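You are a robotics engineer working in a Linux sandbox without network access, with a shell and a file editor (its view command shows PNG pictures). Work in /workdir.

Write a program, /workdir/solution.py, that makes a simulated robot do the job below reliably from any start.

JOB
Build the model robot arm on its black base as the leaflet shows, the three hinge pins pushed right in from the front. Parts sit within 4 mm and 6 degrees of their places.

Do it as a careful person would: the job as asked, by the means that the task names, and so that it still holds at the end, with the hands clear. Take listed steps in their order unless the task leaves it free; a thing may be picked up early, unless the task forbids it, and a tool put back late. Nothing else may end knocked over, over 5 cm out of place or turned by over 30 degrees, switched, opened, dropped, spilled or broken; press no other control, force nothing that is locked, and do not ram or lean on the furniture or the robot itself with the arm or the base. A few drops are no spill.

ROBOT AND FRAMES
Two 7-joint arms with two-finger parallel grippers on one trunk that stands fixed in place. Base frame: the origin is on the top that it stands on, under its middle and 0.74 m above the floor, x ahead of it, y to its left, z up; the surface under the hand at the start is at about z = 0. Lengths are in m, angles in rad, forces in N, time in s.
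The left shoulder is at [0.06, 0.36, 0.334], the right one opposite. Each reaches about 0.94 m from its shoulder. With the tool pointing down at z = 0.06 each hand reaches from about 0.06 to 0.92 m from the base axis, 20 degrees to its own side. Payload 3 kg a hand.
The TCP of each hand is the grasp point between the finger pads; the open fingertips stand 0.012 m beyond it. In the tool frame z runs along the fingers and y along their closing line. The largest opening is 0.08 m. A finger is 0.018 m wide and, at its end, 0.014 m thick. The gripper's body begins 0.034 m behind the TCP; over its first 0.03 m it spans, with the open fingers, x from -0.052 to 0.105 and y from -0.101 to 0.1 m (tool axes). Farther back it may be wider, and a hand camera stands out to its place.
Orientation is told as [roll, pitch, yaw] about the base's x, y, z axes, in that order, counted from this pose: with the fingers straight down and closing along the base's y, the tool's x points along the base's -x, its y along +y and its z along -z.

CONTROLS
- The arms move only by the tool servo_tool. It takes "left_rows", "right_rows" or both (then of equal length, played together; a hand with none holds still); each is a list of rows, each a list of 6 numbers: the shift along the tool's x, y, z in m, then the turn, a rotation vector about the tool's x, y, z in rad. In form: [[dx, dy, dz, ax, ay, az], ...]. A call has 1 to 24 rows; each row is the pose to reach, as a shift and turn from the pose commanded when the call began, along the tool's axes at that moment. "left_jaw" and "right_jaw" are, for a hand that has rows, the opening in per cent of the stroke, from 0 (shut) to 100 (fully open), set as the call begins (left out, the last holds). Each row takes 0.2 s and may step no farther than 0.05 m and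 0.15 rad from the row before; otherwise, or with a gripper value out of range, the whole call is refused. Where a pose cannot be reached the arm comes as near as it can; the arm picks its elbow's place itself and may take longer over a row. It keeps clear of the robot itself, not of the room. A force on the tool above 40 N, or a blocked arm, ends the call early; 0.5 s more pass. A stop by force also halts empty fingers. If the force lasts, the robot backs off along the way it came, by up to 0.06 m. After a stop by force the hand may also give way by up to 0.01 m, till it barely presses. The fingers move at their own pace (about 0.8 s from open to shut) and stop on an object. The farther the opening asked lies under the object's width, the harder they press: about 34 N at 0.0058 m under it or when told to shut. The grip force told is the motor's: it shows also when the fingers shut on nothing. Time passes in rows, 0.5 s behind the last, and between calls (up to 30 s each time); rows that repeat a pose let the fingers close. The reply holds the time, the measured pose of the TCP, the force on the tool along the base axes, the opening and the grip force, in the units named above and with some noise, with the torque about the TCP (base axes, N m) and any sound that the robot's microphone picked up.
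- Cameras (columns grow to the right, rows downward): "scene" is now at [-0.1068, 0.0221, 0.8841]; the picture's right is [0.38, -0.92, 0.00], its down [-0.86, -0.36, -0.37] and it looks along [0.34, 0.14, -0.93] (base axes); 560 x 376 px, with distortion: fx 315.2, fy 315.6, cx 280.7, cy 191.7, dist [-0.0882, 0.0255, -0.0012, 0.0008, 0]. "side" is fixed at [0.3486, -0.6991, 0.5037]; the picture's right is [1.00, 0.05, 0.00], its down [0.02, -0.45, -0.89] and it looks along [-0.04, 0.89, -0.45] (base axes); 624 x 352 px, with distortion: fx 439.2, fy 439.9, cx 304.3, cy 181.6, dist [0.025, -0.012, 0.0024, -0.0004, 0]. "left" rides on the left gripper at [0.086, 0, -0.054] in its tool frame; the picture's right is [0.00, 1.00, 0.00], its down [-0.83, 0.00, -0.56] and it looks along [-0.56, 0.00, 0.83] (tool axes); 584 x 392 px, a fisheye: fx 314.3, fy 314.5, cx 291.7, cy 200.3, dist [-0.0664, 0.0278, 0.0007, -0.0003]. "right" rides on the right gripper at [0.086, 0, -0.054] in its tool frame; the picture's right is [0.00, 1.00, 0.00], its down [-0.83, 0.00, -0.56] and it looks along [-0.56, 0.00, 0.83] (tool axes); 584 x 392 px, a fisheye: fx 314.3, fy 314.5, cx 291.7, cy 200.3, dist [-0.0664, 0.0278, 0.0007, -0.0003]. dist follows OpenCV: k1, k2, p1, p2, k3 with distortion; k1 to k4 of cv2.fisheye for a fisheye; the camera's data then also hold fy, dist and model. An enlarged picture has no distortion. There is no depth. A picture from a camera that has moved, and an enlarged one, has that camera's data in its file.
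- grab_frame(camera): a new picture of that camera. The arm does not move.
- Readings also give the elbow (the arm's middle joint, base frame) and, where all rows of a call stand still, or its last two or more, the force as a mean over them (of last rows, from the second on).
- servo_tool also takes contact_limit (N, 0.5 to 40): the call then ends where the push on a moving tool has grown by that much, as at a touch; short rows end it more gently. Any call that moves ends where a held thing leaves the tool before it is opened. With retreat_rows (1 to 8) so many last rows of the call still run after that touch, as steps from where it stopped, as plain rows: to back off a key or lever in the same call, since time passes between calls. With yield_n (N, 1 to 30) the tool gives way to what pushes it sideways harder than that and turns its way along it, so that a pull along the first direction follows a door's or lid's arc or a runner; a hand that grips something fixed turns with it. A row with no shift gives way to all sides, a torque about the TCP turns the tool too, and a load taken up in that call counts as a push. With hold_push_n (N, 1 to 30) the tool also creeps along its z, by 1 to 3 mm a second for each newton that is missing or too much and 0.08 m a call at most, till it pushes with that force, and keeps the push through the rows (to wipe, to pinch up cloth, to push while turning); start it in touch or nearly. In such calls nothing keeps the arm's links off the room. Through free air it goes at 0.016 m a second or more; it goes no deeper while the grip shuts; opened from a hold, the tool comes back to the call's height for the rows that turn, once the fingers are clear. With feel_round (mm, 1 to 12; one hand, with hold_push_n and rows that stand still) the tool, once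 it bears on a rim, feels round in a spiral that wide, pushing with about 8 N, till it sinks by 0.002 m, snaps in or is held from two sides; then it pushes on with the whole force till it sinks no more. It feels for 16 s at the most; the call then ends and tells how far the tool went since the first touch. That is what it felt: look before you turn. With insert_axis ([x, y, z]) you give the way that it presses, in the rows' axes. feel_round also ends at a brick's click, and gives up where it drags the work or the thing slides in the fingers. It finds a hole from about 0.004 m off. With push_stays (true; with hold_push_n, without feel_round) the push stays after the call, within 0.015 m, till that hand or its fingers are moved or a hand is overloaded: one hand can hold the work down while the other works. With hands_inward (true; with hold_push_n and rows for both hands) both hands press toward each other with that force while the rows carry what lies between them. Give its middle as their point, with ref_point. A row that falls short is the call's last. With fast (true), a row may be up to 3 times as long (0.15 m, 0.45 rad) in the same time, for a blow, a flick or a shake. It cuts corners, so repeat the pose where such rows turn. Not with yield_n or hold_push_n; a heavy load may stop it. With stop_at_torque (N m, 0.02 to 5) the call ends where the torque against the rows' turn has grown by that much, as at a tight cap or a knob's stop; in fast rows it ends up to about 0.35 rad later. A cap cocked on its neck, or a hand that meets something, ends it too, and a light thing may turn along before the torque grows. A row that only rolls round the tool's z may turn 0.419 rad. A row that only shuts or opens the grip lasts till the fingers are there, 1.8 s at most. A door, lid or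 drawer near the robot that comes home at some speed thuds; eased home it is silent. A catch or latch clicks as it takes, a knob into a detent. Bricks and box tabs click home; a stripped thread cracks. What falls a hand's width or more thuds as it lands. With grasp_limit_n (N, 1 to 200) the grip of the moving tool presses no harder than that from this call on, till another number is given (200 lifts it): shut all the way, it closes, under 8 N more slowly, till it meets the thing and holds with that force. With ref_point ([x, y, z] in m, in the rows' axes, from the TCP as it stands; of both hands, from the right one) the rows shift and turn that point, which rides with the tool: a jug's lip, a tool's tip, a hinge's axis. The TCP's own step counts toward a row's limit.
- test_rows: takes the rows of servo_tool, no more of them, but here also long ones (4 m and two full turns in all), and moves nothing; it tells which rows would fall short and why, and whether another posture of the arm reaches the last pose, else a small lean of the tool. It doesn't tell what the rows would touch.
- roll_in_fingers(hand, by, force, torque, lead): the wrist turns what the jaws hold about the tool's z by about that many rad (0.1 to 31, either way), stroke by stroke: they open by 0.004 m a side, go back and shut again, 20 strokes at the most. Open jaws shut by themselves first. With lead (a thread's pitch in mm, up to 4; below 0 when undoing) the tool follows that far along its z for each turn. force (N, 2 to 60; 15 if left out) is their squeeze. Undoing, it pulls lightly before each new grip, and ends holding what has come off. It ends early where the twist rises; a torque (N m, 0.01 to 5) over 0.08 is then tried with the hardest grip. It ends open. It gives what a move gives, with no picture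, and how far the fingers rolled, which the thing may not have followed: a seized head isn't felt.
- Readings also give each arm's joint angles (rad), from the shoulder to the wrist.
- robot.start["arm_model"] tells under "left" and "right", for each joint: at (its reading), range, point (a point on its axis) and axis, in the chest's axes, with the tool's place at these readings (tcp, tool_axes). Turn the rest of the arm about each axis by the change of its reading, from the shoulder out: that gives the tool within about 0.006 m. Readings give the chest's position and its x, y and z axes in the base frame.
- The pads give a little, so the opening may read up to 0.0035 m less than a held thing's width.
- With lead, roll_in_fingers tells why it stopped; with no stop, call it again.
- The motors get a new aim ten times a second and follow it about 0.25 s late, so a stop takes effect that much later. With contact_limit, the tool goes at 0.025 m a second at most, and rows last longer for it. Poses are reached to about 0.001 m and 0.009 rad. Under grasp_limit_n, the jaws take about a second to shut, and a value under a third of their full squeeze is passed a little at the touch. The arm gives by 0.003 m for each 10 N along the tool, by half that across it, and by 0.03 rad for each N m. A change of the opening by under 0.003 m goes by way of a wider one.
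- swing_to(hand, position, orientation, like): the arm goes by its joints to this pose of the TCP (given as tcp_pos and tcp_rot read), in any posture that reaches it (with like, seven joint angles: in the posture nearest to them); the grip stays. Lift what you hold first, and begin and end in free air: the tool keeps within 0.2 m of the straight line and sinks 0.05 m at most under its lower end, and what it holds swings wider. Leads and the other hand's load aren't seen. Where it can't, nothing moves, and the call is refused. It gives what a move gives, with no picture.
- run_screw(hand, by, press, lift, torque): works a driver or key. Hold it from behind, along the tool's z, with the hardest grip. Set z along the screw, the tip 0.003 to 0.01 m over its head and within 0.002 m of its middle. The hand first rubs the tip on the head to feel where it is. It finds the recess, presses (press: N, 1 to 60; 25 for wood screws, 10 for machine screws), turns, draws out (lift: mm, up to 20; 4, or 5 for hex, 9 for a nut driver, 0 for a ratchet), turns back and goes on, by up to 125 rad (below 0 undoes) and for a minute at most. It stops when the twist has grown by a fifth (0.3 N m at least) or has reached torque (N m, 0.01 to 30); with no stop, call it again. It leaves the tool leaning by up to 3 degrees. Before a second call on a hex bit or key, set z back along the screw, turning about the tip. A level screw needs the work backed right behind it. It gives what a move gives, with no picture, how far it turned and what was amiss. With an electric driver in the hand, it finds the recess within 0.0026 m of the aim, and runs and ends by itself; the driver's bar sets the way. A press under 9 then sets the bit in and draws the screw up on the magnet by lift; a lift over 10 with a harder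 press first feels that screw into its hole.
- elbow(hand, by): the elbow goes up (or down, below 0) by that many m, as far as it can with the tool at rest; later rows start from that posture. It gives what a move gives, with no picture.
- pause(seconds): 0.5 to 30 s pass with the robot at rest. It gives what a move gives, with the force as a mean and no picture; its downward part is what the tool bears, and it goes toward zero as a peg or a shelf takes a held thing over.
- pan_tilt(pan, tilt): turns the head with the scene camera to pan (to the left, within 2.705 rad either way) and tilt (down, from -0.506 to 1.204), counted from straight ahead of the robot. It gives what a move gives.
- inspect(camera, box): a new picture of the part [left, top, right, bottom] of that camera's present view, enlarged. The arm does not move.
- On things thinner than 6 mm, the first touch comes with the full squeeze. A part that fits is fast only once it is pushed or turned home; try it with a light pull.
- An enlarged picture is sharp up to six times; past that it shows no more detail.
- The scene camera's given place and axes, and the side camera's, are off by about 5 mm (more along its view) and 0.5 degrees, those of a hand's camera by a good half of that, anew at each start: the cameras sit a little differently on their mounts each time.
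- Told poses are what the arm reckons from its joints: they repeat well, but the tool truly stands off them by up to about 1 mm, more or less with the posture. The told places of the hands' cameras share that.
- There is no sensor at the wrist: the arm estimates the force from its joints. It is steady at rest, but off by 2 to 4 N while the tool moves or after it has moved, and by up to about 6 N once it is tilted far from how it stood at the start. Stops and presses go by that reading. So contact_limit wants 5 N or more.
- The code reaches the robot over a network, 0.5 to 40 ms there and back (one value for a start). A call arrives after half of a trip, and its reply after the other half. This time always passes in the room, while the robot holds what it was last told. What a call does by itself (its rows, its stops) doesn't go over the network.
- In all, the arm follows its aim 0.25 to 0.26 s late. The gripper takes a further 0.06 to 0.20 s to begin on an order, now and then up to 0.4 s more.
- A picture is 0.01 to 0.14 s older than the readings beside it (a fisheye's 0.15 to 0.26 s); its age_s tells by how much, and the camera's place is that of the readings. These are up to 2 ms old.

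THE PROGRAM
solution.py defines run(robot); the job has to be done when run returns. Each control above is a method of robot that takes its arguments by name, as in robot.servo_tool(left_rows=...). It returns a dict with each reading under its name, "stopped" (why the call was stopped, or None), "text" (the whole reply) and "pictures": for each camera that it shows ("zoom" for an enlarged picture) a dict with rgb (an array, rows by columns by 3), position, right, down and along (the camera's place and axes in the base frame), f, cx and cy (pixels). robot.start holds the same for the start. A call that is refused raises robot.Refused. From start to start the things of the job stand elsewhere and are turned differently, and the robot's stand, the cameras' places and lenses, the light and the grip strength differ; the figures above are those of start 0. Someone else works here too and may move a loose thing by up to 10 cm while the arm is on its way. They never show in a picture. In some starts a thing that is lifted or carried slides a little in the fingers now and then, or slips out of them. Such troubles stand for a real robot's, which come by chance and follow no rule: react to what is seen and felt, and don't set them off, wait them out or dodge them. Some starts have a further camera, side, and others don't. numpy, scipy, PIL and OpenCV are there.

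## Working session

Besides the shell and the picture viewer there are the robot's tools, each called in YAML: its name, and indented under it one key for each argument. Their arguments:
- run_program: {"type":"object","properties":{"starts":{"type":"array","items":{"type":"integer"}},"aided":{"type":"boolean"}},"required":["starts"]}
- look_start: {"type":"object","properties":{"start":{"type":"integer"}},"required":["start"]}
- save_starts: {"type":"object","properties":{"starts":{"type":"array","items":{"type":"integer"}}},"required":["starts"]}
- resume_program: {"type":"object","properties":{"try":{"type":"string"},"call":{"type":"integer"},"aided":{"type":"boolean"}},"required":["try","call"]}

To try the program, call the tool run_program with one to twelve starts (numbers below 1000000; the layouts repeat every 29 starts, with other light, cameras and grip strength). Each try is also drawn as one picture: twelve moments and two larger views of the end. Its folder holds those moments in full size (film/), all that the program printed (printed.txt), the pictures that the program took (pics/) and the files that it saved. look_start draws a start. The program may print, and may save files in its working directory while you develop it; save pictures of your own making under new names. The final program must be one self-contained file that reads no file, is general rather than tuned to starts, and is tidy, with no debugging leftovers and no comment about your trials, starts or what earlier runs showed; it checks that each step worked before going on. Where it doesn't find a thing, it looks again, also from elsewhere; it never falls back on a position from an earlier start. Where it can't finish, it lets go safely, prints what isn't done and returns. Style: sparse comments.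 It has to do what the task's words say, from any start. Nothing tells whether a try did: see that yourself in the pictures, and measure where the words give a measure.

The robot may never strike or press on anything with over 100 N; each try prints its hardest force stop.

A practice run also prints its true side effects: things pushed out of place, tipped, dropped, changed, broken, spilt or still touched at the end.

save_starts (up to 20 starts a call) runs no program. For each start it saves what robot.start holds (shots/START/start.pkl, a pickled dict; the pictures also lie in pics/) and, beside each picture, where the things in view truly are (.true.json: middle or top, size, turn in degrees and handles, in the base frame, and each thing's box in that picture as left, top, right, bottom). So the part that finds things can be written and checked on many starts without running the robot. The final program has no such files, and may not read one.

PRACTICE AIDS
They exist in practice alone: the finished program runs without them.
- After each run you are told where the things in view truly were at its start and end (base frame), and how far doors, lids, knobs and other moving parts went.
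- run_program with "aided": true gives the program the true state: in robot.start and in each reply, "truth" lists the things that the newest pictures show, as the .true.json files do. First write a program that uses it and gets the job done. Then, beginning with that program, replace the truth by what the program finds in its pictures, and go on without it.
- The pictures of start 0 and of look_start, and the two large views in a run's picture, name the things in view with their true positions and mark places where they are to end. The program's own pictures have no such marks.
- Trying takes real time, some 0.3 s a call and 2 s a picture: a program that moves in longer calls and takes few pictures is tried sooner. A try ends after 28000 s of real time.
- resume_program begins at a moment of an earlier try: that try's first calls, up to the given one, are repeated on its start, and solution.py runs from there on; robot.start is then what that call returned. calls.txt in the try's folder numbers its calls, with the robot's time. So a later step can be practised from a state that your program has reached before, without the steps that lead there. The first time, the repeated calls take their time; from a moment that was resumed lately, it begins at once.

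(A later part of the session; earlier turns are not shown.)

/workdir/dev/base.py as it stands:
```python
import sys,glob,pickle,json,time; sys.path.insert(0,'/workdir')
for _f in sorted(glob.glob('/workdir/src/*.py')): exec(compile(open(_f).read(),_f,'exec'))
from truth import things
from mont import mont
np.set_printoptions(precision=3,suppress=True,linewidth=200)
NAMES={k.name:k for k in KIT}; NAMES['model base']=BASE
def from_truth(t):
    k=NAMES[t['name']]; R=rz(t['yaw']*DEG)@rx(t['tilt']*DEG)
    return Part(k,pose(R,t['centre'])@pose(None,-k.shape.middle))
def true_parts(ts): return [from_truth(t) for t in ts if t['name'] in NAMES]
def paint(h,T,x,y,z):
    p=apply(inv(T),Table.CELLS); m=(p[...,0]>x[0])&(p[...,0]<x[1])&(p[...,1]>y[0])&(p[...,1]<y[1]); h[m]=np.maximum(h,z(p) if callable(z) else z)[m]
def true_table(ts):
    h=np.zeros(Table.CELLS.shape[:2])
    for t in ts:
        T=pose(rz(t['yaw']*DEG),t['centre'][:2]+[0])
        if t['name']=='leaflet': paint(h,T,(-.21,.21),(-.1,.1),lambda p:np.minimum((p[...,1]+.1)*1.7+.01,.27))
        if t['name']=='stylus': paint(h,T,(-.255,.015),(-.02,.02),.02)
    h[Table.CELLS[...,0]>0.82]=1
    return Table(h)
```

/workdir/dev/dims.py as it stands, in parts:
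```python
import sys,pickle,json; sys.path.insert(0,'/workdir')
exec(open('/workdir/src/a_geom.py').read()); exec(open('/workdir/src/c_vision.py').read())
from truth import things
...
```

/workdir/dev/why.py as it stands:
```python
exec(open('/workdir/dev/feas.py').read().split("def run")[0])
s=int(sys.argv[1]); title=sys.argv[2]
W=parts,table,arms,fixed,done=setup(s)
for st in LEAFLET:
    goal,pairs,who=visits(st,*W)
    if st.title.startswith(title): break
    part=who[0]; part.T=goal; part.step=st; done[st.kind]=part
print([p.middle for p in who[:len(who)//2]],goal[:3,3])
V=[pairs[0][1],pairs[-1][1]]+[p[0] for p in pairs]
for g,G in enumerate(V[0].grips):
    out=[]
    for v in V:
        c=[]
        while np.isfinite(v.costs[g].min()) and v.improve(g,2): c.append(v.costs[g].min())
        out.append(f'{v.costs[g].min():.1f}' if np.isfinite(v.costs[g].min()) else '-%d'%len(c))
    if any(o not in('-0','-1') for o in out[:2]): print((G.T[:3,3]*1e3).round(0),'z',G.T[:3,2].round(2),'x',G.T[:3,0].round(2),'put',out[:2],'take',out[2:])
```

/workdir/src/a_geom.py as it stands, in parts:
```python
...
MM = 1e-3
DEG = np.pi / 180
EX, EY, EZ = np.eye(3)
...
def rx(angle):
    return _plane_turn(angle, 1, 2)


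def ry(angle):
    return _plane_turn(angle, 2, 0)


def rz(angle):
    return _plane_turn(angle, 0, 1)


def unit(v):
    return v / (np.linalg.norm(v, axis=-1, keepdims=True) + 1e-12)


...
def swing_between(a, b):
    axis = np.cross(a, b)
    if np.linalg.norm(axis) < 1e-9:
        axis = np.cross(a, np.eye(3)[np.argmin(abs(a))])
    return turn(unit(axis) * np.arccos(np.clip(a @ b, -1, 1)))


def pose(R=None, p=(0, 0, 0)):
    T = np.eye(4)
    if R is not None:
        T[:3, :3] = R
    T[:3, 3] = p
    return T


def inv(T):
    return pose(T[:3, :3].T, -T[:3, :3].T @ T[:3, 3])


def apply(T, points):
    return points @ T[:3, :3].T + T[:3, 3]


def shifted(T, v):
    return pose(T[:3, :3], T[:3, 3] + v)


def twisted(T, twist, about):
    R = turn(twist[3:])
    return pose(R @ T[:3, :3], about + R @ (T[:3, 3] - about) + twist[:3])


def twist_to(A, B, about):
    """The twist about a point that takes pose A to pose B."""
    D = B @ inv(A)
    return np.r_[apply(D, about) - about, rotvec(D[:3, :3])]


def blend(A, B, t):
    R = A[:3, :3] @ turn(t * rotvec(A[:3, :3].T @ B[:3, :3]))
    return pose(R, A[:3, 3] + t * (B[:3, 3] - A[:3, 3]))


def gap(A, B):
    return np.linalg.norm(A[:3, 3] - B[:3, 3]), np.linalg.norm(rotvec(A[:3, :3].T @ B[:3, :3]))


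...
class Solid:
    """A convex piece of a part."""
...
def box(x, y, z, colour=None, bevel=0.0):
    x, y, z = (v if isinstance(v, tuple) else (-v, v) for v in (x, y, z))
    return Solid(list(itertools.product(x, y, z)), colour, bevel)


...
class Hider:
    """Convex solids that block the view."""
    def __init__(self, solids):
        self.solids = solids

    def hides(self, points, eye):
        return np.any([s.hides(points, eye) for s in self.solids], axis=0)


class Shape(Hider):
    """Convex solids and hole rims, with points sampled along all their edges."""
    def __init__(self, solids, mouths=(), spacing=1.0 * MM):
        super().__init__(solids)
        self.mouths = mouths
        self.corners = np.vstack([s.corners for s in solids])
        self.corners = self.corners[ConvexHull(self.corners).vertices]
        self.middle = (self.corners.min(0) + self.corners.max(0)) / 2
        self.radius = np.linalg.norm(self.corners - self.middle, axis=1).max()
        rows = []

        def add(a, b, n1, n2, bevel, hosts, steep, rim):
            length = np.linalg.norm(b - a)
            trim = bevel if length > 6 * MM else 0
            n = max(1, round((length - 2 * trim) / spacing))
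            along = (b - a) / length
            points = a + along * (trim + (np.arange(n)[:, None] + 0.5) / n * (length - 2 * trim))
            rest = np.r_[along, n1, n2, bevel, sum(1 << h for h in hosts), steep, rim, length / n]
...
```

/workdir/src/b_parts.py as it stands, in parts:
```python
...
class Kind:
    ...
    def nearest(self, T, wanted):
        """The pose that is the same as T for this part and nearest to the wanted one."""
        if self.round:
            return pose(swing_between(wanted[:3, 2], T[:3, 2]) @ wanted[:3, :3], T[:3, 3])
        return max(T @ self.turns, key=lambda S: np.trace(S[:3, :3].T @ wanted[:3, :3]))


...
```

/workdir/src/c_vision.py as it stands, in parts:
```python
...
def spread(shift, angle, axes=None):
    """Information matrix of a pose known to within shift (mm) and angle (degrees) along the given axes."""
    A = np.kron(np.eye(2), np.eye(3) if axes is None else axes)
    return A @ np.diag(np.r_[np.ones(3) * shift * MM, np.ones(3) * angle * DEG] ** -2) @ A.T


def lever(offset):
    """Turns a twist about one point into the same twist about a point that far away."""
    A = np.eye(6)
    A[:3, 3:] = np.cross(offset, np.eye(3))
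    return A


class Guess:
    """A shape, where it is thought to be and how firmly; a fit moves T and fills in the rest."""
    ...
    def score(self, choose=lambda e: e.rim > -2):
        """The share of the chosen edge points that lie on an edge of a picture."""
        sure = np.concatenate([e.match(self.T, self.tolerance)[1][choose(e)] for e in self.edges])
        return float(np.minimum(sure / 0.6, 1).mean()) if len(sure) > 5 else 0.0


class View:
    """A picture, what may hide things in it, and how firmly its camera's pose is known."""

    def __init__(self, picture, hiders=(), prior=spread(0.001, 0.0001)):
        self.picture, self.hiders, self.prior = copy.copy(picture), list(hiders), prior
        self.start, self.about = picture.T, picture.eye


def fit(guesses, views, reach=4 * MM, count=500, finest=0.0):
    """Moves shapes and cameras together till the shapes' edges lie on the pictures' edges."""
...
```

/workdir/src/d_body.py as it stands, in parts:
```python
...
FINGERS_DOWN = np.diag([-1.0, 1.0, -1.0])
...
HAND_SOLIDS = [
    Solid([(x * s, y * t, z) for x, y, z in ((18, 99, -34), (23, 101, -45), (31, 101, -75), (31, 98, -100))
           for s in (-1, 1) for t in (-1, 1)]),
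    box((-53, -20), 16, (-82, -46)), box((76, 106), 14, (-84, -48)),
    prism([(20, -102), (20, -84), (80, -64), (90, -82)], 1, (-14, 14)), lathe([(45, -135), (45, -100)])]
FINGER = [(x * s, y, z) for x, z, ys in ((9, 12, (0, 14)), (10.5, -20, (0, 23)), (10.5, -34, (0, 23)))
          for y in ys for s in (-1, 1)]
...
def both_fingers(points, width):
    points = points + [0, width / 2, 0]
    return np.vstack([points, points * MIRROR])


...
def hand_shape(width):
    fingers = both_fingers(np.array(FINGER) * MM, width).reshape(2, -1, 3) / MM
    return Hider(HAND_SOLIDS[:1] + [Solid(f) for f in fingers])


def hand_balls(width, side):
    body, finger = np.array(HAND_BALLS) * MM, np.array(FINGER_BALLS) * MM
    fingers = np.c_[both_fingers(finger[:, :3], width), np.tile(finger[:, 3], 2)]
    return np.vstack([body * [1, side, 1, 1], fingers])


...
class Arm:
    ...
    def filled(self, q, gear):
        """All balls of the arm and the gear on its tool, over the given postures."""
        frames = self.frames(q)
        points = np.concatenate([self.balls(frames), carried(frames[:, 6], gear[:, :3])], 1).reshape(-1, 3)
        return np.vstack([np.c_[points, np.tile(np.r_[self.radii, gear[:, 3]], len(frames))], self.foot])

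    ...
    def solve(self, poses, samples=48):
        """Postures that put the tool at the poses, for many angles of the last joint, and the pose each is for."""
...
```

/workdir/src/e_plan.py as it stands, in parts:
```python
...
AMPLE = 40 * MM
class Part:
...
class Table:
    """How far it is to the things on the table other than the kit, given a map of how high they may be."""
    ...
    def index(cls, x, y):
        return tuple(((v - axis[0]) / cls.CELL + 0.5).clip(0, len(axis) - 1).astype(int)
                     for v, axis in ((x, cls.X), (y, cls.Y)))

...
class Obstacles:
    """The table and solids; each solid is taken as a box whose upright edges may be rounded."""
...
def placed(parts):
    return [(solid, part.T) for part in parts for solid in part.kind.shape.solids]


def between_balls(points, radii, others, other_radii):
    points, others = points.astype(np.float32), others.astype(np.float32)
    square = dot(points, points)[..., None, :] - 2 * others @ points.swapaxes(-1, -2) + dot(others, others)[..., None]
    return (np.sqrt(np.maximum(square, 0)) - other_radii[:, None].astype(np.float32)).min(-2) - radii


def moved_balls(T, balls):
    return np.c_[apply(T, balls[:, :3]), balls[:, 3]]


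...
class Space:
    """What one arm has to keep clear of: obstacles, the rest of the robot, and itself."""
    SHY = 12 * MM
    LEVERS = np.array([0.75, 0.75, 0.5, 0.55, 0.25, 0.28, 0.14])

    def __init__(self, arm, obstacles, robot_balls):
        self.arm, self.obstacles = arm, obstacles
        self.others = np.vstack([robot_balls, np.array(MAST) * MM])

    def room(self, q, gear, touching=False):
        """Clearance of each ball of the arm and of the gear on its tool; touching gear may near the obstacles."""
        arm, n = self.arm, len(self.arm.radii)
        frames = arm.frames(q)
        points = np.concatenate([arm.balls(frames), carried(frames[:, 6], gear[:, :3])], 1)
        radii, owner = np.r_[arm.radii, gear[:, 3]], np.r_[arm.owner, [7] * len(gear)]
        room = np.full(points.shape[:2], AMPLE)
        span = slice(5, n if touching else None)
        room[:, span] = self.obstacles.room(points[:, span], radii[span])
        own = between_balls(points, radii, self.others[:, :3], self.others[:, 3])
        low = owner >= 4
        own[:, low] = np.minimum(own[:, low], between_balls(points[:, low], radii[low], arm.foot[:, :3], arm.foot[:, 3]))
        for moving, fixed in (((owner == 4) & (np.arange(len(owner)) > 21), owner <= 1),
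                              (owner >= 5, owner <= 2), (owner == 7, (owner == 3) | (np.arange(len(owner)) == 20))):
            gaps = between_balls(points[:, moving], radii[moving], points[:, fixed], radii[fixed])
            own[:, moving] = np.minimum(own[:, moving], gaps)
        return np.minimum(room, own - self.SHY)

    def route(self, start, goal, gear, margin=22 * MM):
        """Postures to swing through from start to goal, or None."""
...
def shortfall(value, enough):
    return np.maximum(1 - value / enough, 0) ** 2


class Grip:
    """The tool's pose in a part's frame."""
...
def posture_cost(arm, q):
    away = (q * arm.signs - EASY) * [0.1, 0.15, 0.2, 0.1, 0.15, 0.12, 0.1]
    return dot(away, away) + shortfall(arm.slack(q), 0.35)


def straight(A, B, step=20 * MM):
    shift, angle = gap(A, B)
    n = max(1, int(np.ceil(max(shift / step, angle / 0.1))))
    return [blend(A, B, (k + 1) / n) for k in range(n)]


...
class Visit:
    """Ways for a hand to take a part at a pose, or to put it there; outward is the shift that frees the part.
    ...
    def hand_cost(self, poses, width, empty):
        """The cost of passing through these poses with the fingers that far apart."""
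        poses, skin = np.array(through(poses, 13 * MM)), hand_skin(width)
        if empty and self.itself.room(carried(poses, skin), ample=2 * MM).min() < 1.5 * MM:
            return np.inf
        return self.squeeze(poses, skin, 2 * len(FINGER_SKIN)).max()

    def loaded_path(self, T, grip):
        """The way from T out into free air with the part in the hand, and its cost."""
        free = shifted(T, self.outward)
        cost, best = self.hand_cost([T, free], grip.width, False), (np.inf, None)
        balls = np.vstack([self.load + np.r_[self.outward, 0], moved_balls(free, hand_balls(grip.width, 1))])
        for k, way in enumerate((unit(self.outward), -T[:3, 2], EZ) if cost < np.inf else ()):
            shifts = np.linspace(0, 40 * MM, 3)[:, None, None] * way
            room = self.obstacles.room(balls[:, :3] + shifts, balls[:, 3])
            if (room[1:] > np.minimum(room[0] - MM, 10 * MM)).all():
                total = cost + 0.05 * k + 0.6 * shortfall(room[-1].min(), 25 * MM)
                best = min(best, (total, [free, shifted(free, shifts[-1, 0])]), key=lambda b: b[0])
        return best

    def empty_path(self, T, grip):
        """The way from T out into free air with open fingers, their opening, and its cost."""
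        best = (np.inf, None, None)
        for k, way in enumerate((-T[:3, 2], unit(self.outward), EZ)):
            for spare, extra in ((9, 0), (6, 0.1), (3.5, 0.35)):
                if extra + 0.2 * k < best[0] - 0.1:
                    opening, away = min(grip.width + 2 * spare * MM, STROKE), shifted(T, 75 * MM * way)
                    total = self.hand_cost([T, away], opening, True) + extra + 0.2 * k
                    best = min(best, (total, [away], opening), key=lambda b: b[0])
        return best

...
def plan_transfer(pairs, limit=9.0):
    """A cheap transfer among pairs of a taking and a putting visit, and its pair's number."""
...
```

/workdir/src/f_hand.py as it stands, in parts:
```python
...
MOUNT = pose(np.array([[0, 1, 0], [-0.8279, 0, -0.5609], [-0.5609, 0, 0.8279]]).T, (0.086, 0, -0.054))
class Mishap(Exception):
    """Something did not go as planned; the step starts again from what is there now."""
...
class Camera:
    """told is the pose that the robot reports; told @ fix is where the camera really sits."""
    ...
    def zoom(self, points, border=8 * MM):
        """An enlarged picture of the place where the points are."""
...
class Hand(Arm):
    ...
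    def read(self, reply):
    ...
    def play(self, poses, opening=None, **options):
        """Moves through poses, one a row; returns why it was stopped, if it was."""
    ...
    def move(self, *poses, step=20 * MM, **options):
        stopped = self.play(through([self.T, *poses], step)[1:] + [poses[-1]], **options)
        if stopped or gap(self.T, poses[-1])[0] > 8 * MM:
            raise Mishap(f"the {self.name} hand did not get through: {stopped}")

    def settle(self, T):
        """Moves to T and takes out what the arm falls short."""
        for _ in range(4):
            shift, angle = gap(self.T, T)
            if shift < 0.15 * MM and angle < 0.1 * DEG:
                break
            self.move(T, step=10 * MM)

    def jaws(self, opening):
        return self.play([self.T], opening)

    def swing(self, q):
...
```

```bash
cd /workdir && python - <<'EOF'
s=open('src/e_plan.py').read()
i=s.index('    def loaded_path'); j=s.index('    def empty_path')
s=s[:i]+'''    def loaded_path(self, T, grip):
        """The way from T out into free air with the part in the hand, and its cost."""
        free = shifted(T, self.outward)
        cost, best = self.hand_cost([T, free], grip.width, False), (np.inf, None)
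        load, hand = self.load + np.r_[self.outward, 0], moved_balls(free, hand_balls(grip.width, 1))
        back = -T[:3, 2]
        for k, way in enumerate((unit(self.outward), back, EZ, unit(back * [1, 1, 0.1])) if cost < np.inf else ()):
            shifts = np.linspace(0, 40 * MM, 4)[:, None, None] * way
            room = self.obstacles.room(load[:, :3] + shifts, load[:, 3]).min(1)
            end = min(room[-1], self.obstacles.room(hand[:, :3] + shifts[-1], hand[:, 3]).min())
            extra = 0.05 * k + 0.6 * shortfall(end, 25 * MM)
            if room.min() > min(room[0] - MM, 5 * MM) and cost + extra < best[0] - 0.05:
                away = shifted(free, shifts[-1, 0])
                total = max(cost, self.hand_cost([free, away], grip.width, False)) + extra
                best = min(best, (total, [free, away]), key=lambda b: b[0])
        return best

'''+s[j:]
open('src/e_plan.py','w').write(s)
EOF
export OMP_NUM_THREADS=1 OPENBLAS_NUM_THREADS=1; python dev/why.py 3 "base mo"; (timeout 550 python dev/feas.py $(seq 0 14) > /tmp/a.txt &  timeout 550 python dev/feas.py $(seq 15 28) >/tmp/b.txt; wait); cat /tmp/a.txt /tmp/b.txt | sed -E 's/ [0-9]+\/[0-9]+ / /g'
```

```text
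[array([ 0.421, -0.352,  0.02 ]), array([ 0.238, -0.024,  0.02 ]), array([ 0.438, -0.068,  0.02 ])] [0.285 0.14  0.008]
[-3.  0. 28.] z [ 0.91  0.   -0.42] x [ 0.42 -0.    0.91] put ['1.8', '-8'] take ['-1', '-1', '-1', '-1', '-1', '-1']
[-3.  0. 29.] z [ 0.87  0.   -0.5 ] x [ 0.5  -0.    0.87] put ['-9', '-9'] take ['-2', '-3', '-1', '1.4', '-2', '-1']
[-3.  0. 29.] z [ 0.82  0.   -0.57] x [ 0.57 -0.    0.82] put ['-10', '-9'] take ['-2', '1.2', '-1', '0.4', '1.3', '-1']
[-2.  0. 30.] z [ 0.64  0.   -0.77] x [-0.77  0.   -0.64] put ['1.5', '1.4'] take ['-1', '-1', '-1', '-1', '-1', '-1']
[-2.  0. 30.] z [ 0.57  0.   -0.82] x [-0.82  0.   -0.57] put ['0.7', '0.5'] take ['-5', '0.9', '1.6', '0.6', '1.1', '1.4']
[-2.  0. 30.] z [ 0.5   0.   -0.87] x [-0.87  0.   -0.5 ] put ['2.3', '2.2'] take ['-5', '0.2', '1.2', '-0.2', '0.4', '0.7']
[-3.  0. 35.] z [ 0.94  0.   -0.34] x [ 0.34 -0.    0.94] put ['1.9', '-3'] take ['-1', '-1', '-1', '-1', '-1', '-1']
[-3.  0. 35.] z [ 0.91  0.   -0.42] x [ 0.42 -0.    0.91] put ['-8', '-8'] take ['-2', '-3', '-1', '1.3', '-3', '-1']
[-3.  0. 36.] z [ 0.87  0.   -0.5 ] x [ 0.5  -0.    0.87] put ['-9', '-9'] take ['-2', '1.5', '-1', '0.5', '1.6', '-1']
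[-2.  0. 37.] z [ 0.64  0.   -0.77] x [-0.77  0.   -0.64] put ['0.5', '0.5'] take ['-6', '1.4', '-3', '1.2', '1.6', '-3']
[-2.  0. 37.] z [ 0.57  0.   -0.82] x [-0.82  0.   -0.57] put ['0.8', '0.7'] take ['-5', '0.2', '1.0', '-0.1', '0.5', '0.8']
[-2.  0. 37.] z [ 0.5   0.   -0.87] x [-0.87  0.   -0.5 ] put ['-5', '-5'] take ['-8', '0.1', '0.7', '-0.2', '0.3', '0.2']
 0 y=0.17 yaw= -122 |l1.5 1|l1.5 4|r3.7 2|r2.6 2|l1.7 2|r3.6 3|l2.3 4|r0.3 3|r0.8 3|l0.8 1|r0.3 6|r2.0 4|r0.6 2|l0.5 1 7s 2s
 1 y=-0.01 yaw= -173 |r1.1 2|r0.1 1|l2.6 3|l2.1 3|l0.7 1|l3.0 4|r2.4 2|r0.4 3|l0.4 2|r1.2 1|l1.0 2|l2.5 5|l1.2 4|r0.6 1 5s 1s
 2 y=0.20 yaw=   -9 |l1.4 1|r0.2 1|r2.3 2|l2.8 2|l1.5 2|l3.1 1|r2.6 X|l0.7 2|r2.3 3|r1.0 4|l1.1 2|l2.6 1|l0.6 1|l0.4 1 6s 1s
 3 y=0.09 yaw=  -96 |r1.8 2|l0.4 2|l1.3 2|r2.9 4|r1.7 2|r2.4 4|r1.6 5|l0.7 3|l0.2 1|l1.3 1|l0.6 1|l2.8 1|l0.6 1|l0.4 1 4s 1s
 4 y=0.13 yaw=  -87 |r1.8 1|l1.2 3|l2.3 2|l2.8 1|r1.1 1|l2.2 1|r2.8 X|r0.2 2|r1.0 2|l1.1 4|l0.5 1|l1.8 2|l0.7 2|l0.4 1 4s 1s
 5 y=0.21 yaw=  -19 |l2.3 3|r1.3 1|r3.8 3|l2.7 1|l0.7 2|l3.0 1|r2.9 X|r0.1 3|l0.6 2|NONEforearm|l1.9 3|r2.0 2|l0.9 3|l0.4 1 6s 1s
 6 y=0.20 yaw= -180 |l1.5 1|r0.2 1|l1.5 2|l2.4 4|l2.7 6|l3.0 3|NONEbase mo|l0.1 1|l0.2 1|r1.4 1|r0.2 2|r1.6 3|r1.8 3|r0.5 1 3s 1s
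 7 y=0.07 yaw=  -79 |r1.1 1|r0.7 1|r1.5 3|l2.1 1|l0.5 4|l2.6 2|l1.9 4|l0.3 2|r0.1 2|l0.9 2|NONEwrist h|l2.4 2|l0.6 1|l0.4 1 3s 0s
 8 y=0.18 yaw=  -80 |l1.5 1|l1.2 1|r2.2 3|l2.1 1|r0.2 2|l2.8 3|l1.8 7|r1.2 3|l0.9 2|NONEforearm|l1.9 2|l1.5 1|l0.6 1|l0.4 1 3s 0s
 9 y=0.09 yaw=  -54 |l1.7 2|l1.4 4|l1.3 2|l3.3 2|NONEelbow h|l2.9 2|r2.0 3|l0.3 2|l0.6 2|r0.4 2|NONEwrist h|l2.0 2|l0.7 2|l0.4 1 5s 0s
10 y=0.03 yaw=  177 |r1.1 1|l0.3 2|l2.4 2|l2.1 3|r0.1 1|l2.9 2|NONEbase mo|r1.0 3|l2.1 2|l1.4 3|l1.3 3|l2.4 3|l0.9 2|r0.6 1 4s 0s
11 y=0.08 yaw=  -81 |r1.2 1|r0.9 1|l1.3 2|l2.0 1|r0.7 4|l1.8 2|l1.9 5|l0.3 2|r0.4 2|l0.5 1|l0.5 1|l1.4 2|l0.6 1|l0.4 1 2s 0s
12 y=0.09 yaw=    0 |r2.2 1|r0.3 1|r3.4 2|l2.0 2|r0.1 1|l3.0 2|r3.3 5|l0.3 1|l0.2 1|r1.4 2|r1.1 4|r1.9 3|r0.7 3|l0.4 1 4s 1s
13 y=0.04 yaw= -115 |NONEdial ri|r0.2 1|l2.9 3|r3.2 4|r0.2 1|l3.5 3|r1.7 5|l0.3 1|l0.6 1|l1.9 1|l0.4 2|l2.8 3|l0.7 2|l0.4 1 8s 1s
14 y=0.25 yaw=   51 |r2.8 1|l1.6 2|NONElower a|l2.6 1|l2.0 4|l3.3 1|r1.9 5|r0.1 3|l0.7 2|NONEforearm|l0.4 2|l1.4 2|l0.8 1|l0.5 1 6s 1s
15 y=0.24 yaw= -166 |r1.2 1|l0.7 2|l3.1 2|l2.4 2|l0.8 2|l1.9 4|l2.9 4|l0.2 1|r1.3 2|r1.9 3|NONEwrist h|l4.4 3|r0.6 2|r0.5 1 5s 1s
16 y=0.21 yaw= -123 |r1.2 1|l0.7 1|l1.3 2|r3.4 2|r0.9 2|l4.0 X|l1.7 5|l0.4 1|l0.4 1|l1.2 1|r1.7 2|r1.6 5|r1.1 2|l0.6 1 7s 1s
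17 y=0.40 yaw=  -91 |l2.1 2|l1.6 1|l1.9 3|NONEshoulde|l1.1 1|NONEelbow p|l2.7 2|l1.6 3|r0.7 3|r2.9 2|r0.2 1|r4.6 3|r0.5 3|r0.4 1 7s 1s
18 y=0.23 yaw=  -69 |r1.1 1|l1.6 3|l1.4 2|l2.3 1|l0.6 2|l1.9 1|l1.9 2|r0.4 2|l0.3 1|l1.5 1|r0.4 3|l1.5 1|l0.6 1|l0.4 1 2s 0s
19 y=0.12 yaw=  -80 |r1.5 1|r0.1 1|r2.5 3|l2.6 2|l0.1 2|l2.8 3|l1.8 5|l0.6 2|l0.2 1|l1.0 1|l1.1 3|l2.1 2|l0.6 1|l0.4 1 3s 1s
20 y=0.11 yaw=  -79 |l1.4 1|r0.5 1|l1.5 2|l2.2 1|r0.4 2|l1.8 1|r1.8 4|r0.2 3|r0.5 1|l0.4 1|NONEwrist h|l1.6 1|l0.6 1|l0.4 1 2s 0s
21 y=0.14 yaw=   16 |l1.5 1|r0.1 1|l1.4 2|l2.5 2|r0.8 1|l2.4 3|l4.0 5|l0.8 1|r0.2 2|l0.4 3|r4.0 4|l1.9 1|l0.6 1|l0.4 1 4s 1s
22 y=-0.03 yaw=  -80 |r1.5 1|r0.3 1|NONElower a|l2.1 2|NONEelbow h|l2.0 1|l1.9 4|l0.3 3|r0.1 2|l3.4 2|r1.8 2|l2.6 1|l0.6 4|r0.7 1 4s 1s
23 y=0.07 yaw=  117 |r1.1 1|r0.1 1|l2.3 2|l3.0 3|l0.7 2|l2.9 2|l2.7 2|l0.5 2|r0.3 4|NONEforearm|NONEwrist h|l1.6 3|r1.0 3|r0.6 1 5s 0s
24 y=0.01 yaw=   92 |r1.1 1|r0.8 1|r1.2 2|l2.2 3|r0.1 1|l1.8 3|l2.2 5|l0.3 3|r0.5 4|NONEforearm|NONEwrist h|l1.8 3|l1.1 1|r0.6 1 2s 0s
25 y=0.17 yaw=  130 |r1.1 1|l0.9 2|l1.5 2|l2.6 2|NONEelbow h|l2.8 2|r2.0 X|l0.2 1|l1.0 2|r0.6 3|r2.3 4|l2.3 2|r1.0 4|r0.5 2 5s 1s
26 y=0.12 yaw= -100 |l1.2 1|r0.1 1|r1.2 2|l2.2 1|NONEelbow h|l2.0 1|r1.6 5|l0.7 2|l0.6 3|NONEforearm|l1.2 1|l1.5 2|r0.6 4|l0.4 1 3s 1s
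27 y=0.18 yaw=   89 |l1.4 2|l1.0 2|r2.7 3|l2.0 3|r0.2 2|l3.0 5|r2.7 2|l0.4 3|r1.6 4|r2.0 3|NONEwrist h|l2.0 3|l0.9 2|l0.7 2 5s 1s
28 y=0.10 yaw=  -90 |l1.5 1|r0.2 1|r3.4 3|l2.6 1|NONEelbow h|l2.8 3|l1.9 2|l0.5 3|r0.9 3|NONEforearm|l0.6 1|l1.6 2|r1.6 2|l0.4 1 4s 0s
```

```bash
cd /workdir && cat > src/h_bench.py <<'EOF'


# ---------------------------------------------------------------- moving about the bench

PIN_REST = box((-25, 25), (-14, 2), (9, 41))
PARKED = np.array([0, 0, 0, 1.35, 0, 1.79, 0])
HAND_CAMERA = spread(0.4, 0.08)
ON_TABLE = spread([10, 10, 1.0], [0.3, 0.3, 10])


class Bench:
    """The robot, what is known of the things round it, and safe ways to move and to look."""

    def __init__(self, robot):
        self.robot = robot
        self.hands = [Hand(robot, name) for name in ("left", "right")]
        self.scene = Camera(robot, "scene")
        self.parts, self.fixtures, self.table = [], [], None

    def other(self, hand):
        return self.hands[hand is self.hands[0]]

    def obstacles(self, *without):
        held = [hand.held for hand in self.hands]
        return Obstacles(self.table, placed([p for p in self.parts if p not in without and p not in held]) + self.fixtures)

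    def space(self, hand, *reserved):
        other = self.other(hand)
        return Space(hand, self.obstacles(), np.vstack([other.filled(other.q, other.gear), *reserved]))

    def travel(self, hand, goal):
        if abs(goal - hand.q).max() < 0.02:
            return
        space = self.space(hand)
        for margin in (22 * MM, 14 * MM, 7 * MM):
            try:
                for q in space.route(hand.q, goal, hand.gear, margin) or ():
                    hand.swing(q)
            except self.robot.Refused as refusal:
                note("refused", refusal)  # dev
                space.shy += 8 * MM
            if gap(hand.T, hand.tool(goal))[0] < 10 * MM and abs(goal - hand.q).max() < 0.5:
                return
        raise Mishap(f"no way for the {hand.name} arm")

    def make_way(self, hand, reserved):
        """Parks the hand unless it is clear of the reserved balls already."""
        space = Space(hand, self.obstacles(), reserved)
        if space.room(hand.q, hand.gear, True)[0, 10:].min() > 30 * MM:
            return
        q = np.array([PARKED + [turn, lean, 0, lean, 0, 0, 0]
                      for turn in np.arange(-1.8, 1.9, 0.2) for lean in (-0.3, 0, 0.3)])
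        room = self.space(hand, reserved).room(q, hand.gear)
        costs = 5 * shortfall(room[:, 10:].min(1), AMPLE) + 5 * shortfall(room.min(1), 20 * MM) + 0.2 * abs(q - hand.q).sum(1)
        self.travel(hand, q[costs.argmin()])

    def hiders(self, *without):
        return ([(p.kind.shape, p.T) for p in self.parts if p not in without]
                + [(hand_shape(h.grip.width if h.held else h.width), h.T) for h in self.hands])

    def view(self, camera, points, parts, prior=HAND_CAMERA):
        picture = camera.zoom(points)
        return View(picture, in_the_way(self.hiders(*parts), picture.eye, points), prior)

    def vantage(self, hand, points, dislike, reserved=(), distances=(0.2, 0.3), hiders=()):
        """A posture from which the hand's camera sees the points; dislike rates the directions towards the camera."""
        middle, space = points.mean(0), self.space(hand, *reserved)
        ways = np.array([rz(a) @ ry(-e) @ EX for e in np.arange(10, 90, 15) * DEG
                         for a in np.linspace(0, 2 * np.pi, int(24 * np.cos(e)) + 2)[1:]])
        blockers = np.vstack([space.others, hand.column])
        options = []
        for way, cost in zip(ways, dislike(ways)):
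            for k, distance in enumerate(distances if cost < np.inf else ()):
                eye = middle + distance * way
                sight = np.linspace(eye, middle, 14)[:-2]
                if between_balls(sight, 0, blockers[:, :3], blockers[:, 3]).min() > 0 and self.table.room(*sight.T).min() > 5 * MM:
                    hidden = np.any([shape.hides(apply(inv(T), points), apply(inv(T), eye))
                                     for shape, T in in_the_way(hiders, eye, points)] + [np.zeros(len(points))], axis=0)
                    options.append((cost + 0.15 * k + 3 * hidden.mean(), eye))
        best = (np.inf, None)
        for cost, eye in sorted(options, key=lambda option: option[0]):
            if cost + 0.4 > best[0]:
                break
            R = swing_between(EZ, unit(middle - eye))
            q = hand.solve([pose(R @ rz(roll), eye) @ inv(MOUNT) for roll in np.arange(12) * np.pi / 6], 12)[0]
            if len(q):
                room = space.room(q, hand.gear)[:, 10:].min(1)
                costs = cost + posture_cost(hand, q) + 0.05 * abs(q - hand.q).sum(1) + 2 * shortfall(room, AMPLE)
                costs[(room < 15 * MM) | (space.room(q, hand.gear).min(1) < 0)] = np.inf
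                best = min(best, (costs.min(), q[costs.argmin()]), key=lambda b: b[0])
        return best

    def calibrate(self, base):
        """Finds how the hands' cameras sit on their mounts, from views of the base all round."""
        sightings = []
        for hand in self.hands:
            self.make_way(self.other(hand), hand.filled(hand.solve(pose(FINGERS_DOWN, base.middle + 0.2 * EZ))[0][::4], hand.gear))
            space, used = self.space(hand), []
            tools = [pose(rz(yaw) @ ry(-tilt) @ FINGERS_DOWN) for yaw in np.arange(24) * np.pi / 12 for tilt in (-0.5, -0.1, 0.4)]
            tools = np.array([shifted(T, base.middle - apply(T @ MOUNT, 0.2 * EZ)) for T in tools])
            q, index = hand.solve(tools, 16)
            usable = space.room(q, hand.gear).min(1) > 20 * MM
            q, R = q[usable], tools[index[usable], :3, :3]
            for _ in range(4):
                novelty = np.min([np.linalg.norm(R - S, axis=(1, 2)) for S in used] + [np.full(len(q), 2.0)], axis=0)
                k = np.argmin(posture_cost(hand, q) + 0.04 * abs(q - hand.q).sum(1) - novelty)
                used.append(R[k])
                self.travel(hand, q[k])
                hand.rest()
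                view = self.view(hand.camera, base.corners, [base], FIXED)
                guess = fit([Guess(BASE.shape, base.T, spread(15, 4), base.middle)], [view], 14 * MM)
                note("calib", hand.name, guess.score(), guess.seen, twist_to(base.T, guess.T, base.middle) * 1e3)  # dev
                keep("calib", [guess], [view], hand=hand.T)  # dev
                if guess.score() > 0.6:
                    sightings.append((hand.camera, view.start, guess))
        cameras = [hand.camera for hand in self.hands]
        info, pull = block_diag(spread([50, 50, 0.5], [0.05, 0.05, 20]), *[spread(4, 0.4)] * 2), np.zeros(18)
        for camera, T, guess in sightings:
            to_world = lever(base.middle - T[:3, 3]) @ np.kron(np.eye(2), T[:3, :3])
            J = np.hstack([np.eye(6)] + [-to_world * (camera is c) for c in cameras])
            weight = np.linalg.inv(np.linalg.inv(guess.info + spread(50, 20)) + np.linalg.inv(spread(0.4, 0.08)))
            info += J.T @ weight @ J
            pull += J.T @ weight @ twist_to(base.T, guess.T, base.middle)
        move, *fixes = np.linalg.solve(info, pull).reshape(3, 6)
        note("calibrated", move * 1e3, np.array(fixes) * 1e3, "sd", np.sqrt(np.diag(np.linalg.inv(info))) * 1e3)  # dev
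        base.T = twisted(base.T, move, base.middle)
        for camera, fix in zip(cameras, fixes):
            camera.fix = camera.fix @ pose(turn(fix[3:]), fix[:3])


def in_the_way(hiders, eye, points):
    """Those of the hiders that come near the sight lines from eye to the points."""
    middle = points.mean(0)
    ray, size, near = middle - eye, np.linalg.norm(points - middle, axis=1).max(), []
    for shape, T in hiders:
        centre = apply(T, shape.middle) - eye
        if np.linalg.norm(centre - np.clip(centre @ ray / (ray @ ray), 0, 1) * ray) < shape.radius + size + 10 * MM:
            near.append((shape, T))
    return near
EOF
cat > src/j_job.py <<'EOF'


# ---------------------------------------------------------------- the job

class Job(Bench):
    def __init__(self, robot):
        super().__init__(robot)
        self.mounted = {}

    def host(self, step):
        return self.mounted[step.host]

    def goal(self, step):
        return self.host(step).T @ step.place

    def way(self, step):
        return self.host(step).T[:3, :3] @ step.way

    def taking(self, hand, part):
        space = Space(hand, self.obstacles(part), self.other(hand).column)
        return Visit(space, part.kind, part.T, 40 * MM * EZ, True)

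    def putting(self, hand, step, without):
        space = Space(hand, self.obstacles(*without), self.other(hand).column)
        return Visit(space, step.kind, self.goal(step), -self.way(step) * (step.depth + 6 * MM), False)

    def plan(self, step):
        loose = [p for p in self.parts if p.kind is step.kind and not p.step]
        pairs = []
        for hand in self.hands:
            put = self.putting(hand, step, loose)
            pairs += [(self.taking(hand, part), put) for part in loose]
        transfer, n = plan_transfer(pairs)
        return transfer, transfer and loose[n % len(loose)]

    def pick(self, part, transfer):
        hand, reach, grip = transfer.arm, transfer.take, transfer.grip
        hand.jaws(reach.opening)
        self.travel(hand, reach.trail[0])
        hand.rest()
        view = self.view(hand.camera, part.corners, [part], FIXED)
        guess = fit([Guess(part.kind.shape, part.T, ON_TABLE)], [view], 8 * MM)
        note("pick look", guess.score(), guess.seen, twist_to(part.T, guess.T, part.middle) * 1e3)  # dev
        keep("pick", [guess], [view], hand=hand.T)  # dev
        change, part.T = guess.T @ inv(part.T), guess.T
        T = change @ reach.T
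        hand.move(change @ reach.before[-1], blend(change @ reach.before[-1], T, 0.55))
        hand.move(T, step=4 * MM, contact_limit=12)
        hand.settle(T)
        hand.jaws(0)
        if abs(hand.width + 1.5 * MM - grip.width) > 4 * MM:
            raise Mishap(f"the {part.kind.name} is not in the grip")
        hand.held, hand.grip = part, grip
        hand.move(*[change @ A for A in reach.after], step=12 * MM)

    def align(self, hand, step, observer, reach):
        """Measures the held part against its host."""
        part, host, way = hand.held, self.host(step), self.way(step)
        mouth = apply(self.goal(step), part.kind.shape.middle) - way * step.depth
        points = np.vstack([part.corners, host.corners])
        views = [self.view(hand.camera, points, [part, host])]
        if observer:
            views.append(self.view(observer.camera, points, [part, host], spread(1.5, 0.15)))
        for chosen in [views[:1], views[1:]] * (len(views) > 1):  # dev
            a, b = Guess(part.kind.shape, part.T, spread([3, 0.7, 3], [1, 4, 1], hand.T[:3, :3])), Guess(host.kind.shape, host.T, spread([4, 4, 1.5], [1.5, 1.5, 3]))  # dev
            fit([a, b], [View(v.picture, v.hiders, v.prior) for v in chosen], reach)  # dev
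            note("  single", a.score(), a.seen, b.score(), b.seen, "rel", twist_to(step.place, part.kind.nearest(inv(b.T) @ a.T, step.place), apply(inv(b.T), mouth)) * 1e3)  # dev
        held = Guess(part.kind.shape, part.T, spread([3, 0.7, 3], [1, 4, 1], hand.T[:3, :3]))
        target = Guess(host.kind.shape, host.T, spread([4, 4, 1.5], [1.5, 1.5, 3]))
        fit([held, target], views, reach)
        note("  both  ", held.score(), held.seen, target.score(), target.seen, "rel", twist_to(step.place, part.kind.nearest(inv(target.T) @ held.T, step.place), apply(inv(target.T), mouth)) * 1e3)  # dev
        note("  held moved", twist_to(part.T, held.T, part.middle) * 1e3, "host moved", twist_to(host.T, target.T, host.middle) * 1e3)  # dev
        keep("align " + step.title, [held, target], views, hand=hand.T)  # dev
        part.T, host.T = held.T, target.T
        hand.grip = Grip(inv(held.T) @ hand.T, hand.grip.width)

    def seat_pose(self, hand, step):
        """The tool's pose that has the held part in its place."""
        return step.kind.nearest(self.goal(step), hand.held.T) @ hand.grip.T

    def insert(self, step, transfer, observer):
        hand, reach = transfer.arm, transfer.put
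        self.travel(hand, reach.trail[0])
        hand.rest()
        self.align(hand, step, observer, 6 * MM)
        for _ in range(2):
            hand.settle(shifted(self.seat_pose(hand, step), -self.way(step) * (step.depth + 5 * MM)))
            self.align(hand, step, observer, 2 * MM)
        seat, way = self.seat_pose(hand, step), self.way(step)
        hand.settle(shifted(seat, -way * (step.depth + 2 * MM)))
        for left in np.r_[np.arange(step.depth - 4 * MM, 3 * MM, -10 * MM), 1.5 * MM, -2 * MM]:
            stopped = hand.play(straight(hand.T, shifted(seat, -way * left), 1.5 * MM), contact_limit=7)
            note("  left", (seat[:3, 3] - hand.T[:3, 3]) @ way * 1e3, "push", hand.force @ way)  # dev
            if stopped:
                break
        hand.rest()
        self.align(hand, step, observer, 2 * MM)
        part, hand.held = hand.held, None
        part.T, part.step = step.kind.nearest(part.T, self.goal(step)), step
        self.mounted[step.kind] = part
        hand.jaws(reach.opening)
        hand.move(hand.T @ inv(reach.T) @ reach.after[0], step=12 * MM)
        host = self.host(step)
        views = [self.view(h.camera, np.vstack([part.corners, host.corners]), [part, host], spread(1, 0.1)) for h in (hand, observer) if h]
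        a, b = Guess(part.kind.shape, part.T, spread(2, 2)), Guess(host.kind.shape, host.T, spread(2, 2))
        fit([a, b], views, 4 * MM)
        note("  after ", a.score(), a.seen, b.score(), b.seen, "rel", twist_to(step.place, step.kind.nearest(inv(b.T) @ a.T, step.place), apply(inv(b.T), part.middle)) * 1e3)  # dev
        keep("after " + step.title, [a, b], views, hand=hand.T)  # dev
        part.T, host.T = a.T, b.T

    def mount(self, step):
        transfer, part = self.plan(step)
        if not transfer:
            raise Mishap("no plan")
        hand, other = transfer.arm, self.other(transfer.arm)
        note("STEP", step.title, hand.name, transfer.cost, transfer.take.T[:3, 2], transfer.put.T[:3, 2])  # dev
        gear = hand_balls(transfer.take.opening, hand.side)
        reserved = hand.filled(np.vstack([transfer.take.trail[::3], transfer.put.trail[::3]]), gear)
        way, goal = self.way(step), shifted(self.goal(step), -self.way(step) * (step.depth + 5 * MM))
        tool = shifted(transfer.put.T, -way * (step.depth + 5 * MM))
        first = unit((tool @ MOUNT)[:3, 3] - apply(goal, step.kind.shape.middle))
        points = np.vstack([apply(T, s.points[s.luck < 0.02]) for s, T in ((step.kind.shape, goal), (step.host.shape, self.host(step).T))])
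        hiders = [(p.kind.shape, p.T) for p in self.parts if p not in (part, self.host(step))] + [(hand_shape(transfer.grip.width), tool)]
        cost, q = self.vantage(other, points, lambda ways: 2 * (ways @ first) ** 2 + 2 * (ways @ way + 0.35) ** 2, [reserved], (0.22, 0.32), hiders)
        note("vantage", cost)  # dev
        if q is None:
            self.make_way(other, reserved)
        else:
            self.travel(other, q)
        self.pick(part, transfer)
        self.insert(step, transfer, None if q is None else other)


def run(robot):
    job = Job(robot)
    dev_start(job)  # dev
    job.calibrate(job.mounted[BASE])
    for step in LEAFLET:
        job.mount(step)
EOF
cat > dev/hooks.py <<'EOF'
import pickle, time
np.set_printoptions(precision=2, suppress=True, linewidth=250)
_T0 = time.process_time(); _N = [0]
def note(*a):
    with open("log.txt", "a") as f: print(f"{time.process_time()-_T0:5.0f}", *[f"{x:.3f}" if isinstance(x, float) else str(x).replace("\n", "") for x in a], file=f)
def keep(tag, guesses, views, **more):
    _N[0] += 1
    names = {id(k.shape): k.name for k in KIT}
    rec = dict(tag=tag, guesses=[(names.get(id(g.shape)), g.start, g.T, g.prior, g.about) for g in guesses], more=more,
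               views=[dict(rgb=cv2.imencode(".jpg", v.picture.rgb, [1, 97])[1], start=v.start, T=v.picture.T, f=v.picture.f, centre=v.picture.centre, prior=v.prior,
                           hiders=[(names.get(id(s), getattr(s, "width", None)), T) for s, T in v.hiders]) for v in views])
    with open("looks.pkl", "ab") as f: pickle.dump(rec, f)
    note("  kept", _N[0] - 1, tag)
def dev_start(job):
    N = {k.name: k for k in KIT}; N["model base"] = BASE
    ts = job.robot.start["truth"]; ts = ts["things"] if isinstance(ts, dict) else ts
    h = np.zeros(Table.CELLS.shape[:2])
    def paint(T, x, y, z):
        p = apply(inv(T), Table.CELLS); m = (p[..., 0] > x[0]) & (p[..., 0] < x[1]) & (p[..., 1] > y[0]) & (p[..., 1] < y[1]); h[m] = np.maximum(h, z(p) if callable(z) else z)[m]
    for t in ts:
        if t["name"] in N:
            k = N[t["name"]]; job.parts.append(Part(k, pose(rz(t["yaw"] * DEG) @ rx(t["tilt"] * DEG), t["centre"]) @ pose(None, -k.shape.middle)))
            if k is PIN: job.fixtures.append((PIN_REST, job.parts[-1].T))
            if k is BASE: job.mounted[BASE] = job.parts[-1]; job.parts[-1].step = True
        T = pose(rz(t["yaw"] * DEG), list(t["centre"][:2]) + [0])
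        if t["name"] == "leaflet": paint(T, (-.21, .21), (-.1, .1), lambda p: np.minimum((p[..., 1] + .1) * 1.7 + .01, .27))
        if t["name"] == "stylus": paint(T, (-.255, .015), (-.02, .02), .016); paint(T, (.2, .7), (.05, .3), .27); paint(T, (.11, .7), (-.25, .05), .03)
    h[Table.CELLS[..., 0] > 0.82] = 1
    job.table = Table(h)
EOF
cat > build.py <<'EOF'
import glob,sys
dev=len(sys.argv)>1
text=''.join(open(f).read() for f in sorted(glob.glob('/workdir/src/*.py')))
if dev: text+='\n\n'+open('/workdir/dev/hooks.py').read()+''.join(open(f).read() for f in sys.argv[2:])
else: text=''.join(l for l in text.splitlines(True) if not l.rstrip().endswith('# dev'))
compile(text,'solution.py','exec'); open('/workdir/solution.py','w').write(text); print(len(text.splitlines()),'lines')
EOF
python - <<'EOF'
import re
s=open('/workdir/src/a_geom.py').read()
s=s.replace('''        self.solids = solids

    def hides''','''        self.solids = solids
        corners = np.vstack([s.corners for s in solids])
        self.corners = corners[ConvexHull(corners).vertices]
        self.middle = (corners.min(0) + corners.max(0)) / 2
        self.radius = np.linalg.norm(corners - self.middle, axis=1).max()

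    def hides''')
s=s.replace('''        self.corners = np.vstack([s.corners for s in solids])
        self.corners = self.corners[ConvexHull(self.corners).vertices]
        self.middle = (self.corners.min(0) + self.corners.max(0)) / 2
        self.radius = np.linalg.norm(self.corners - self.middle, axis=1).max()
        rows = []''','''        rows = []''')
open('/workdir/src/a_geom.py','w').write(s)
s=open('/workdir/src/c_vision.py').read()
s=s.replace("prior=spread(0.001, 0.0001)):","prior=FIXED):").replace('''def lever(offset):''','''FIXED = spread(0.001, 0.0001)


def lever(offset):''')
open('/workdir/src/c_vision.py','w').write(s)
s=open('/workdir/src/d_body.py').read()
s=s.replace('''    fingers = both_fingers(np.array(FINGER) * MM, width).reshape(2, -1, 3) / MM
    return Hider(HAND_SOLIDS[:1] + [Solid(f) for f in fingers])''','''    fingers = both_fingers((np.array(FINGER) * [1.1, 1.05, 1] + [0, -0.5, 0.8]) * MM, width).reshape(2, -1, 3) / MM
    shape = Hider(HAND_SOLIDS[:2] + [Solid(f) for f in fingers])
    shape.width = width  # dev
    return shape''')
open('/workdir/src/d_body.py','w').write(s)
s=open('/workdir/src/e_plan.py').read()
s=s.replace("    SHY = 12 * MM\n","").replace("self.SHY","self.shy").replace("self.arm, self.obstacles = arm, obstacles\n","self.arm, self.obstacles, self.shy = arm, obstacles, 12 * MM\n")
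open('/workdir/src/e_plan.py','w').write(s)
s=open('/workdir/src/f_hand.py').read()
s=s.replace('''    def jaws(self, opening):''','''    def rest(self):
        self.read(self.robot.pause(seconds=0.5))

    def jaws(self, opening):''')
open('/workdir/src/f_hand.py','w').write(s)
EOF
python build.py dev
```

```text
1554 lines
```

run_program:
  starts: [11]
  aided: true

```text
start 11: the program crashed; ended at 66 s after 41 calls; force stops 0; side effects: arm dial is still touched; picture: runs/010_start11/film.png
truly, at the start (base frame, m): model base middle [0.334, 0.09, 0.032], turned -81.0 degrees; dial ring middle [0.181, 0.269, 0.005], turned 176.0 degrees; turret middle [0.132, 0.086, 0.035], turned -70.0 degrees; lower arm middle [0.375, 0.222, 0.01], turned -87.0 degrees; elbow housing middle [0.325, 0.386, 0.045], turned -49.0 degrees; forearm middle [0.24, -0.185, 0.016], turned -96.0 degrees; wrist housing middle [0.172, -0.15, 0.018], turned -89.0 degrees; hinge pin middle [0.322, -0.024, 0.014], turned -88.0 degrees; hinge pin middle [0.323, -0.074, 0.014], turned -88.0 degrees; hinge pin middle [0.325, -0.123, 0.014], turned -88.0 degrees; axis motor middle [0.18, -0.326, 0.02], turned 120.0 degrees; axis motor middle [0.467, -0.137, 0.02], turned 65.0 degrees; axis motor middle [0.431, 0.06, 0.02], turned 24.0 degrees; tool flange middle [0.521, -0.192, 0.018], turned -55.0 degrees; stylus middle [0.399, -0.272, 0.046], turned -91.0 degrees; leaflet middle [0.647, 0.14, 0.133], turned -87.0 degrees
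truly, at the end (base frame, m): model base middle [0.334, 0.09, 0.032], turned -81.0 degrees; dial ring middle [0.18, 0.269, 0.071], turned 176.0 degrees; turret middle [0.132, 0.086, 0.035], turned -70.0 degrees; lower arm middle [0.375, 0.222, 0.01], turned -87.0 degrees; elbow housing middle [0.325, 0.386, 0.045], turned -49.0 degrees; forearm middle [0.24, -0.185, 0.016], turned -96.0 degrees; wrist housing middle [0.172, -0.15, 0.018], turned -89.0 degrees; hinge pin middle [0.322, -0.024, 0.014], turned -88.0 degrees; hinge pin middle [0.323, -0.074, 0.014], turned -88.0 degrees; hinge pin middle [0.325, -0.123, 0.014], turned -88.0 degrees; axis motor middle [0.18, -0.326, 0.02], turned 120.0 degrees; axis motor middle [0.467, -0.137, 0.02], turned 65.0 degrees; axis motor middle [0.431, 0.06, 0.02], turned 24.0 degrees; tool flange middle [0.521, -0.192, 0.018], turned -55.0 degrees; stylus middle [0.399, -0.272, 0.046], turned -91.0 degrees; leaflet middle [0.647, 0.14, 0.133], turned -87.0 degrees
Traceback (most recent call last):
  File "solution.py", line 1523, in run
    job.mount(step)
    ~~~~~~~~~^^^^^^
  File "solution.py", line 1514, in mount
    self.pick(part, transfer)
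    ~~~~~~~~~^^^^^^^^^^^^^^^^
  File "solution.py", line 1438, in pick
    hand.move(*[change @ A for A in reach.after], step=12 * MM)
    ~~~~~~~~~^^^^^^^^^^^^^^^^^^^^^^^^^^^^^^^^^^^^^^^^^^^^^^^^^^
  File "solution.py", line 1222, in move
    raise Mishap(f"the {self.name} hand did not get through: {stopped}")
<run_path>.Mishap: the right hand did not get through: None
```

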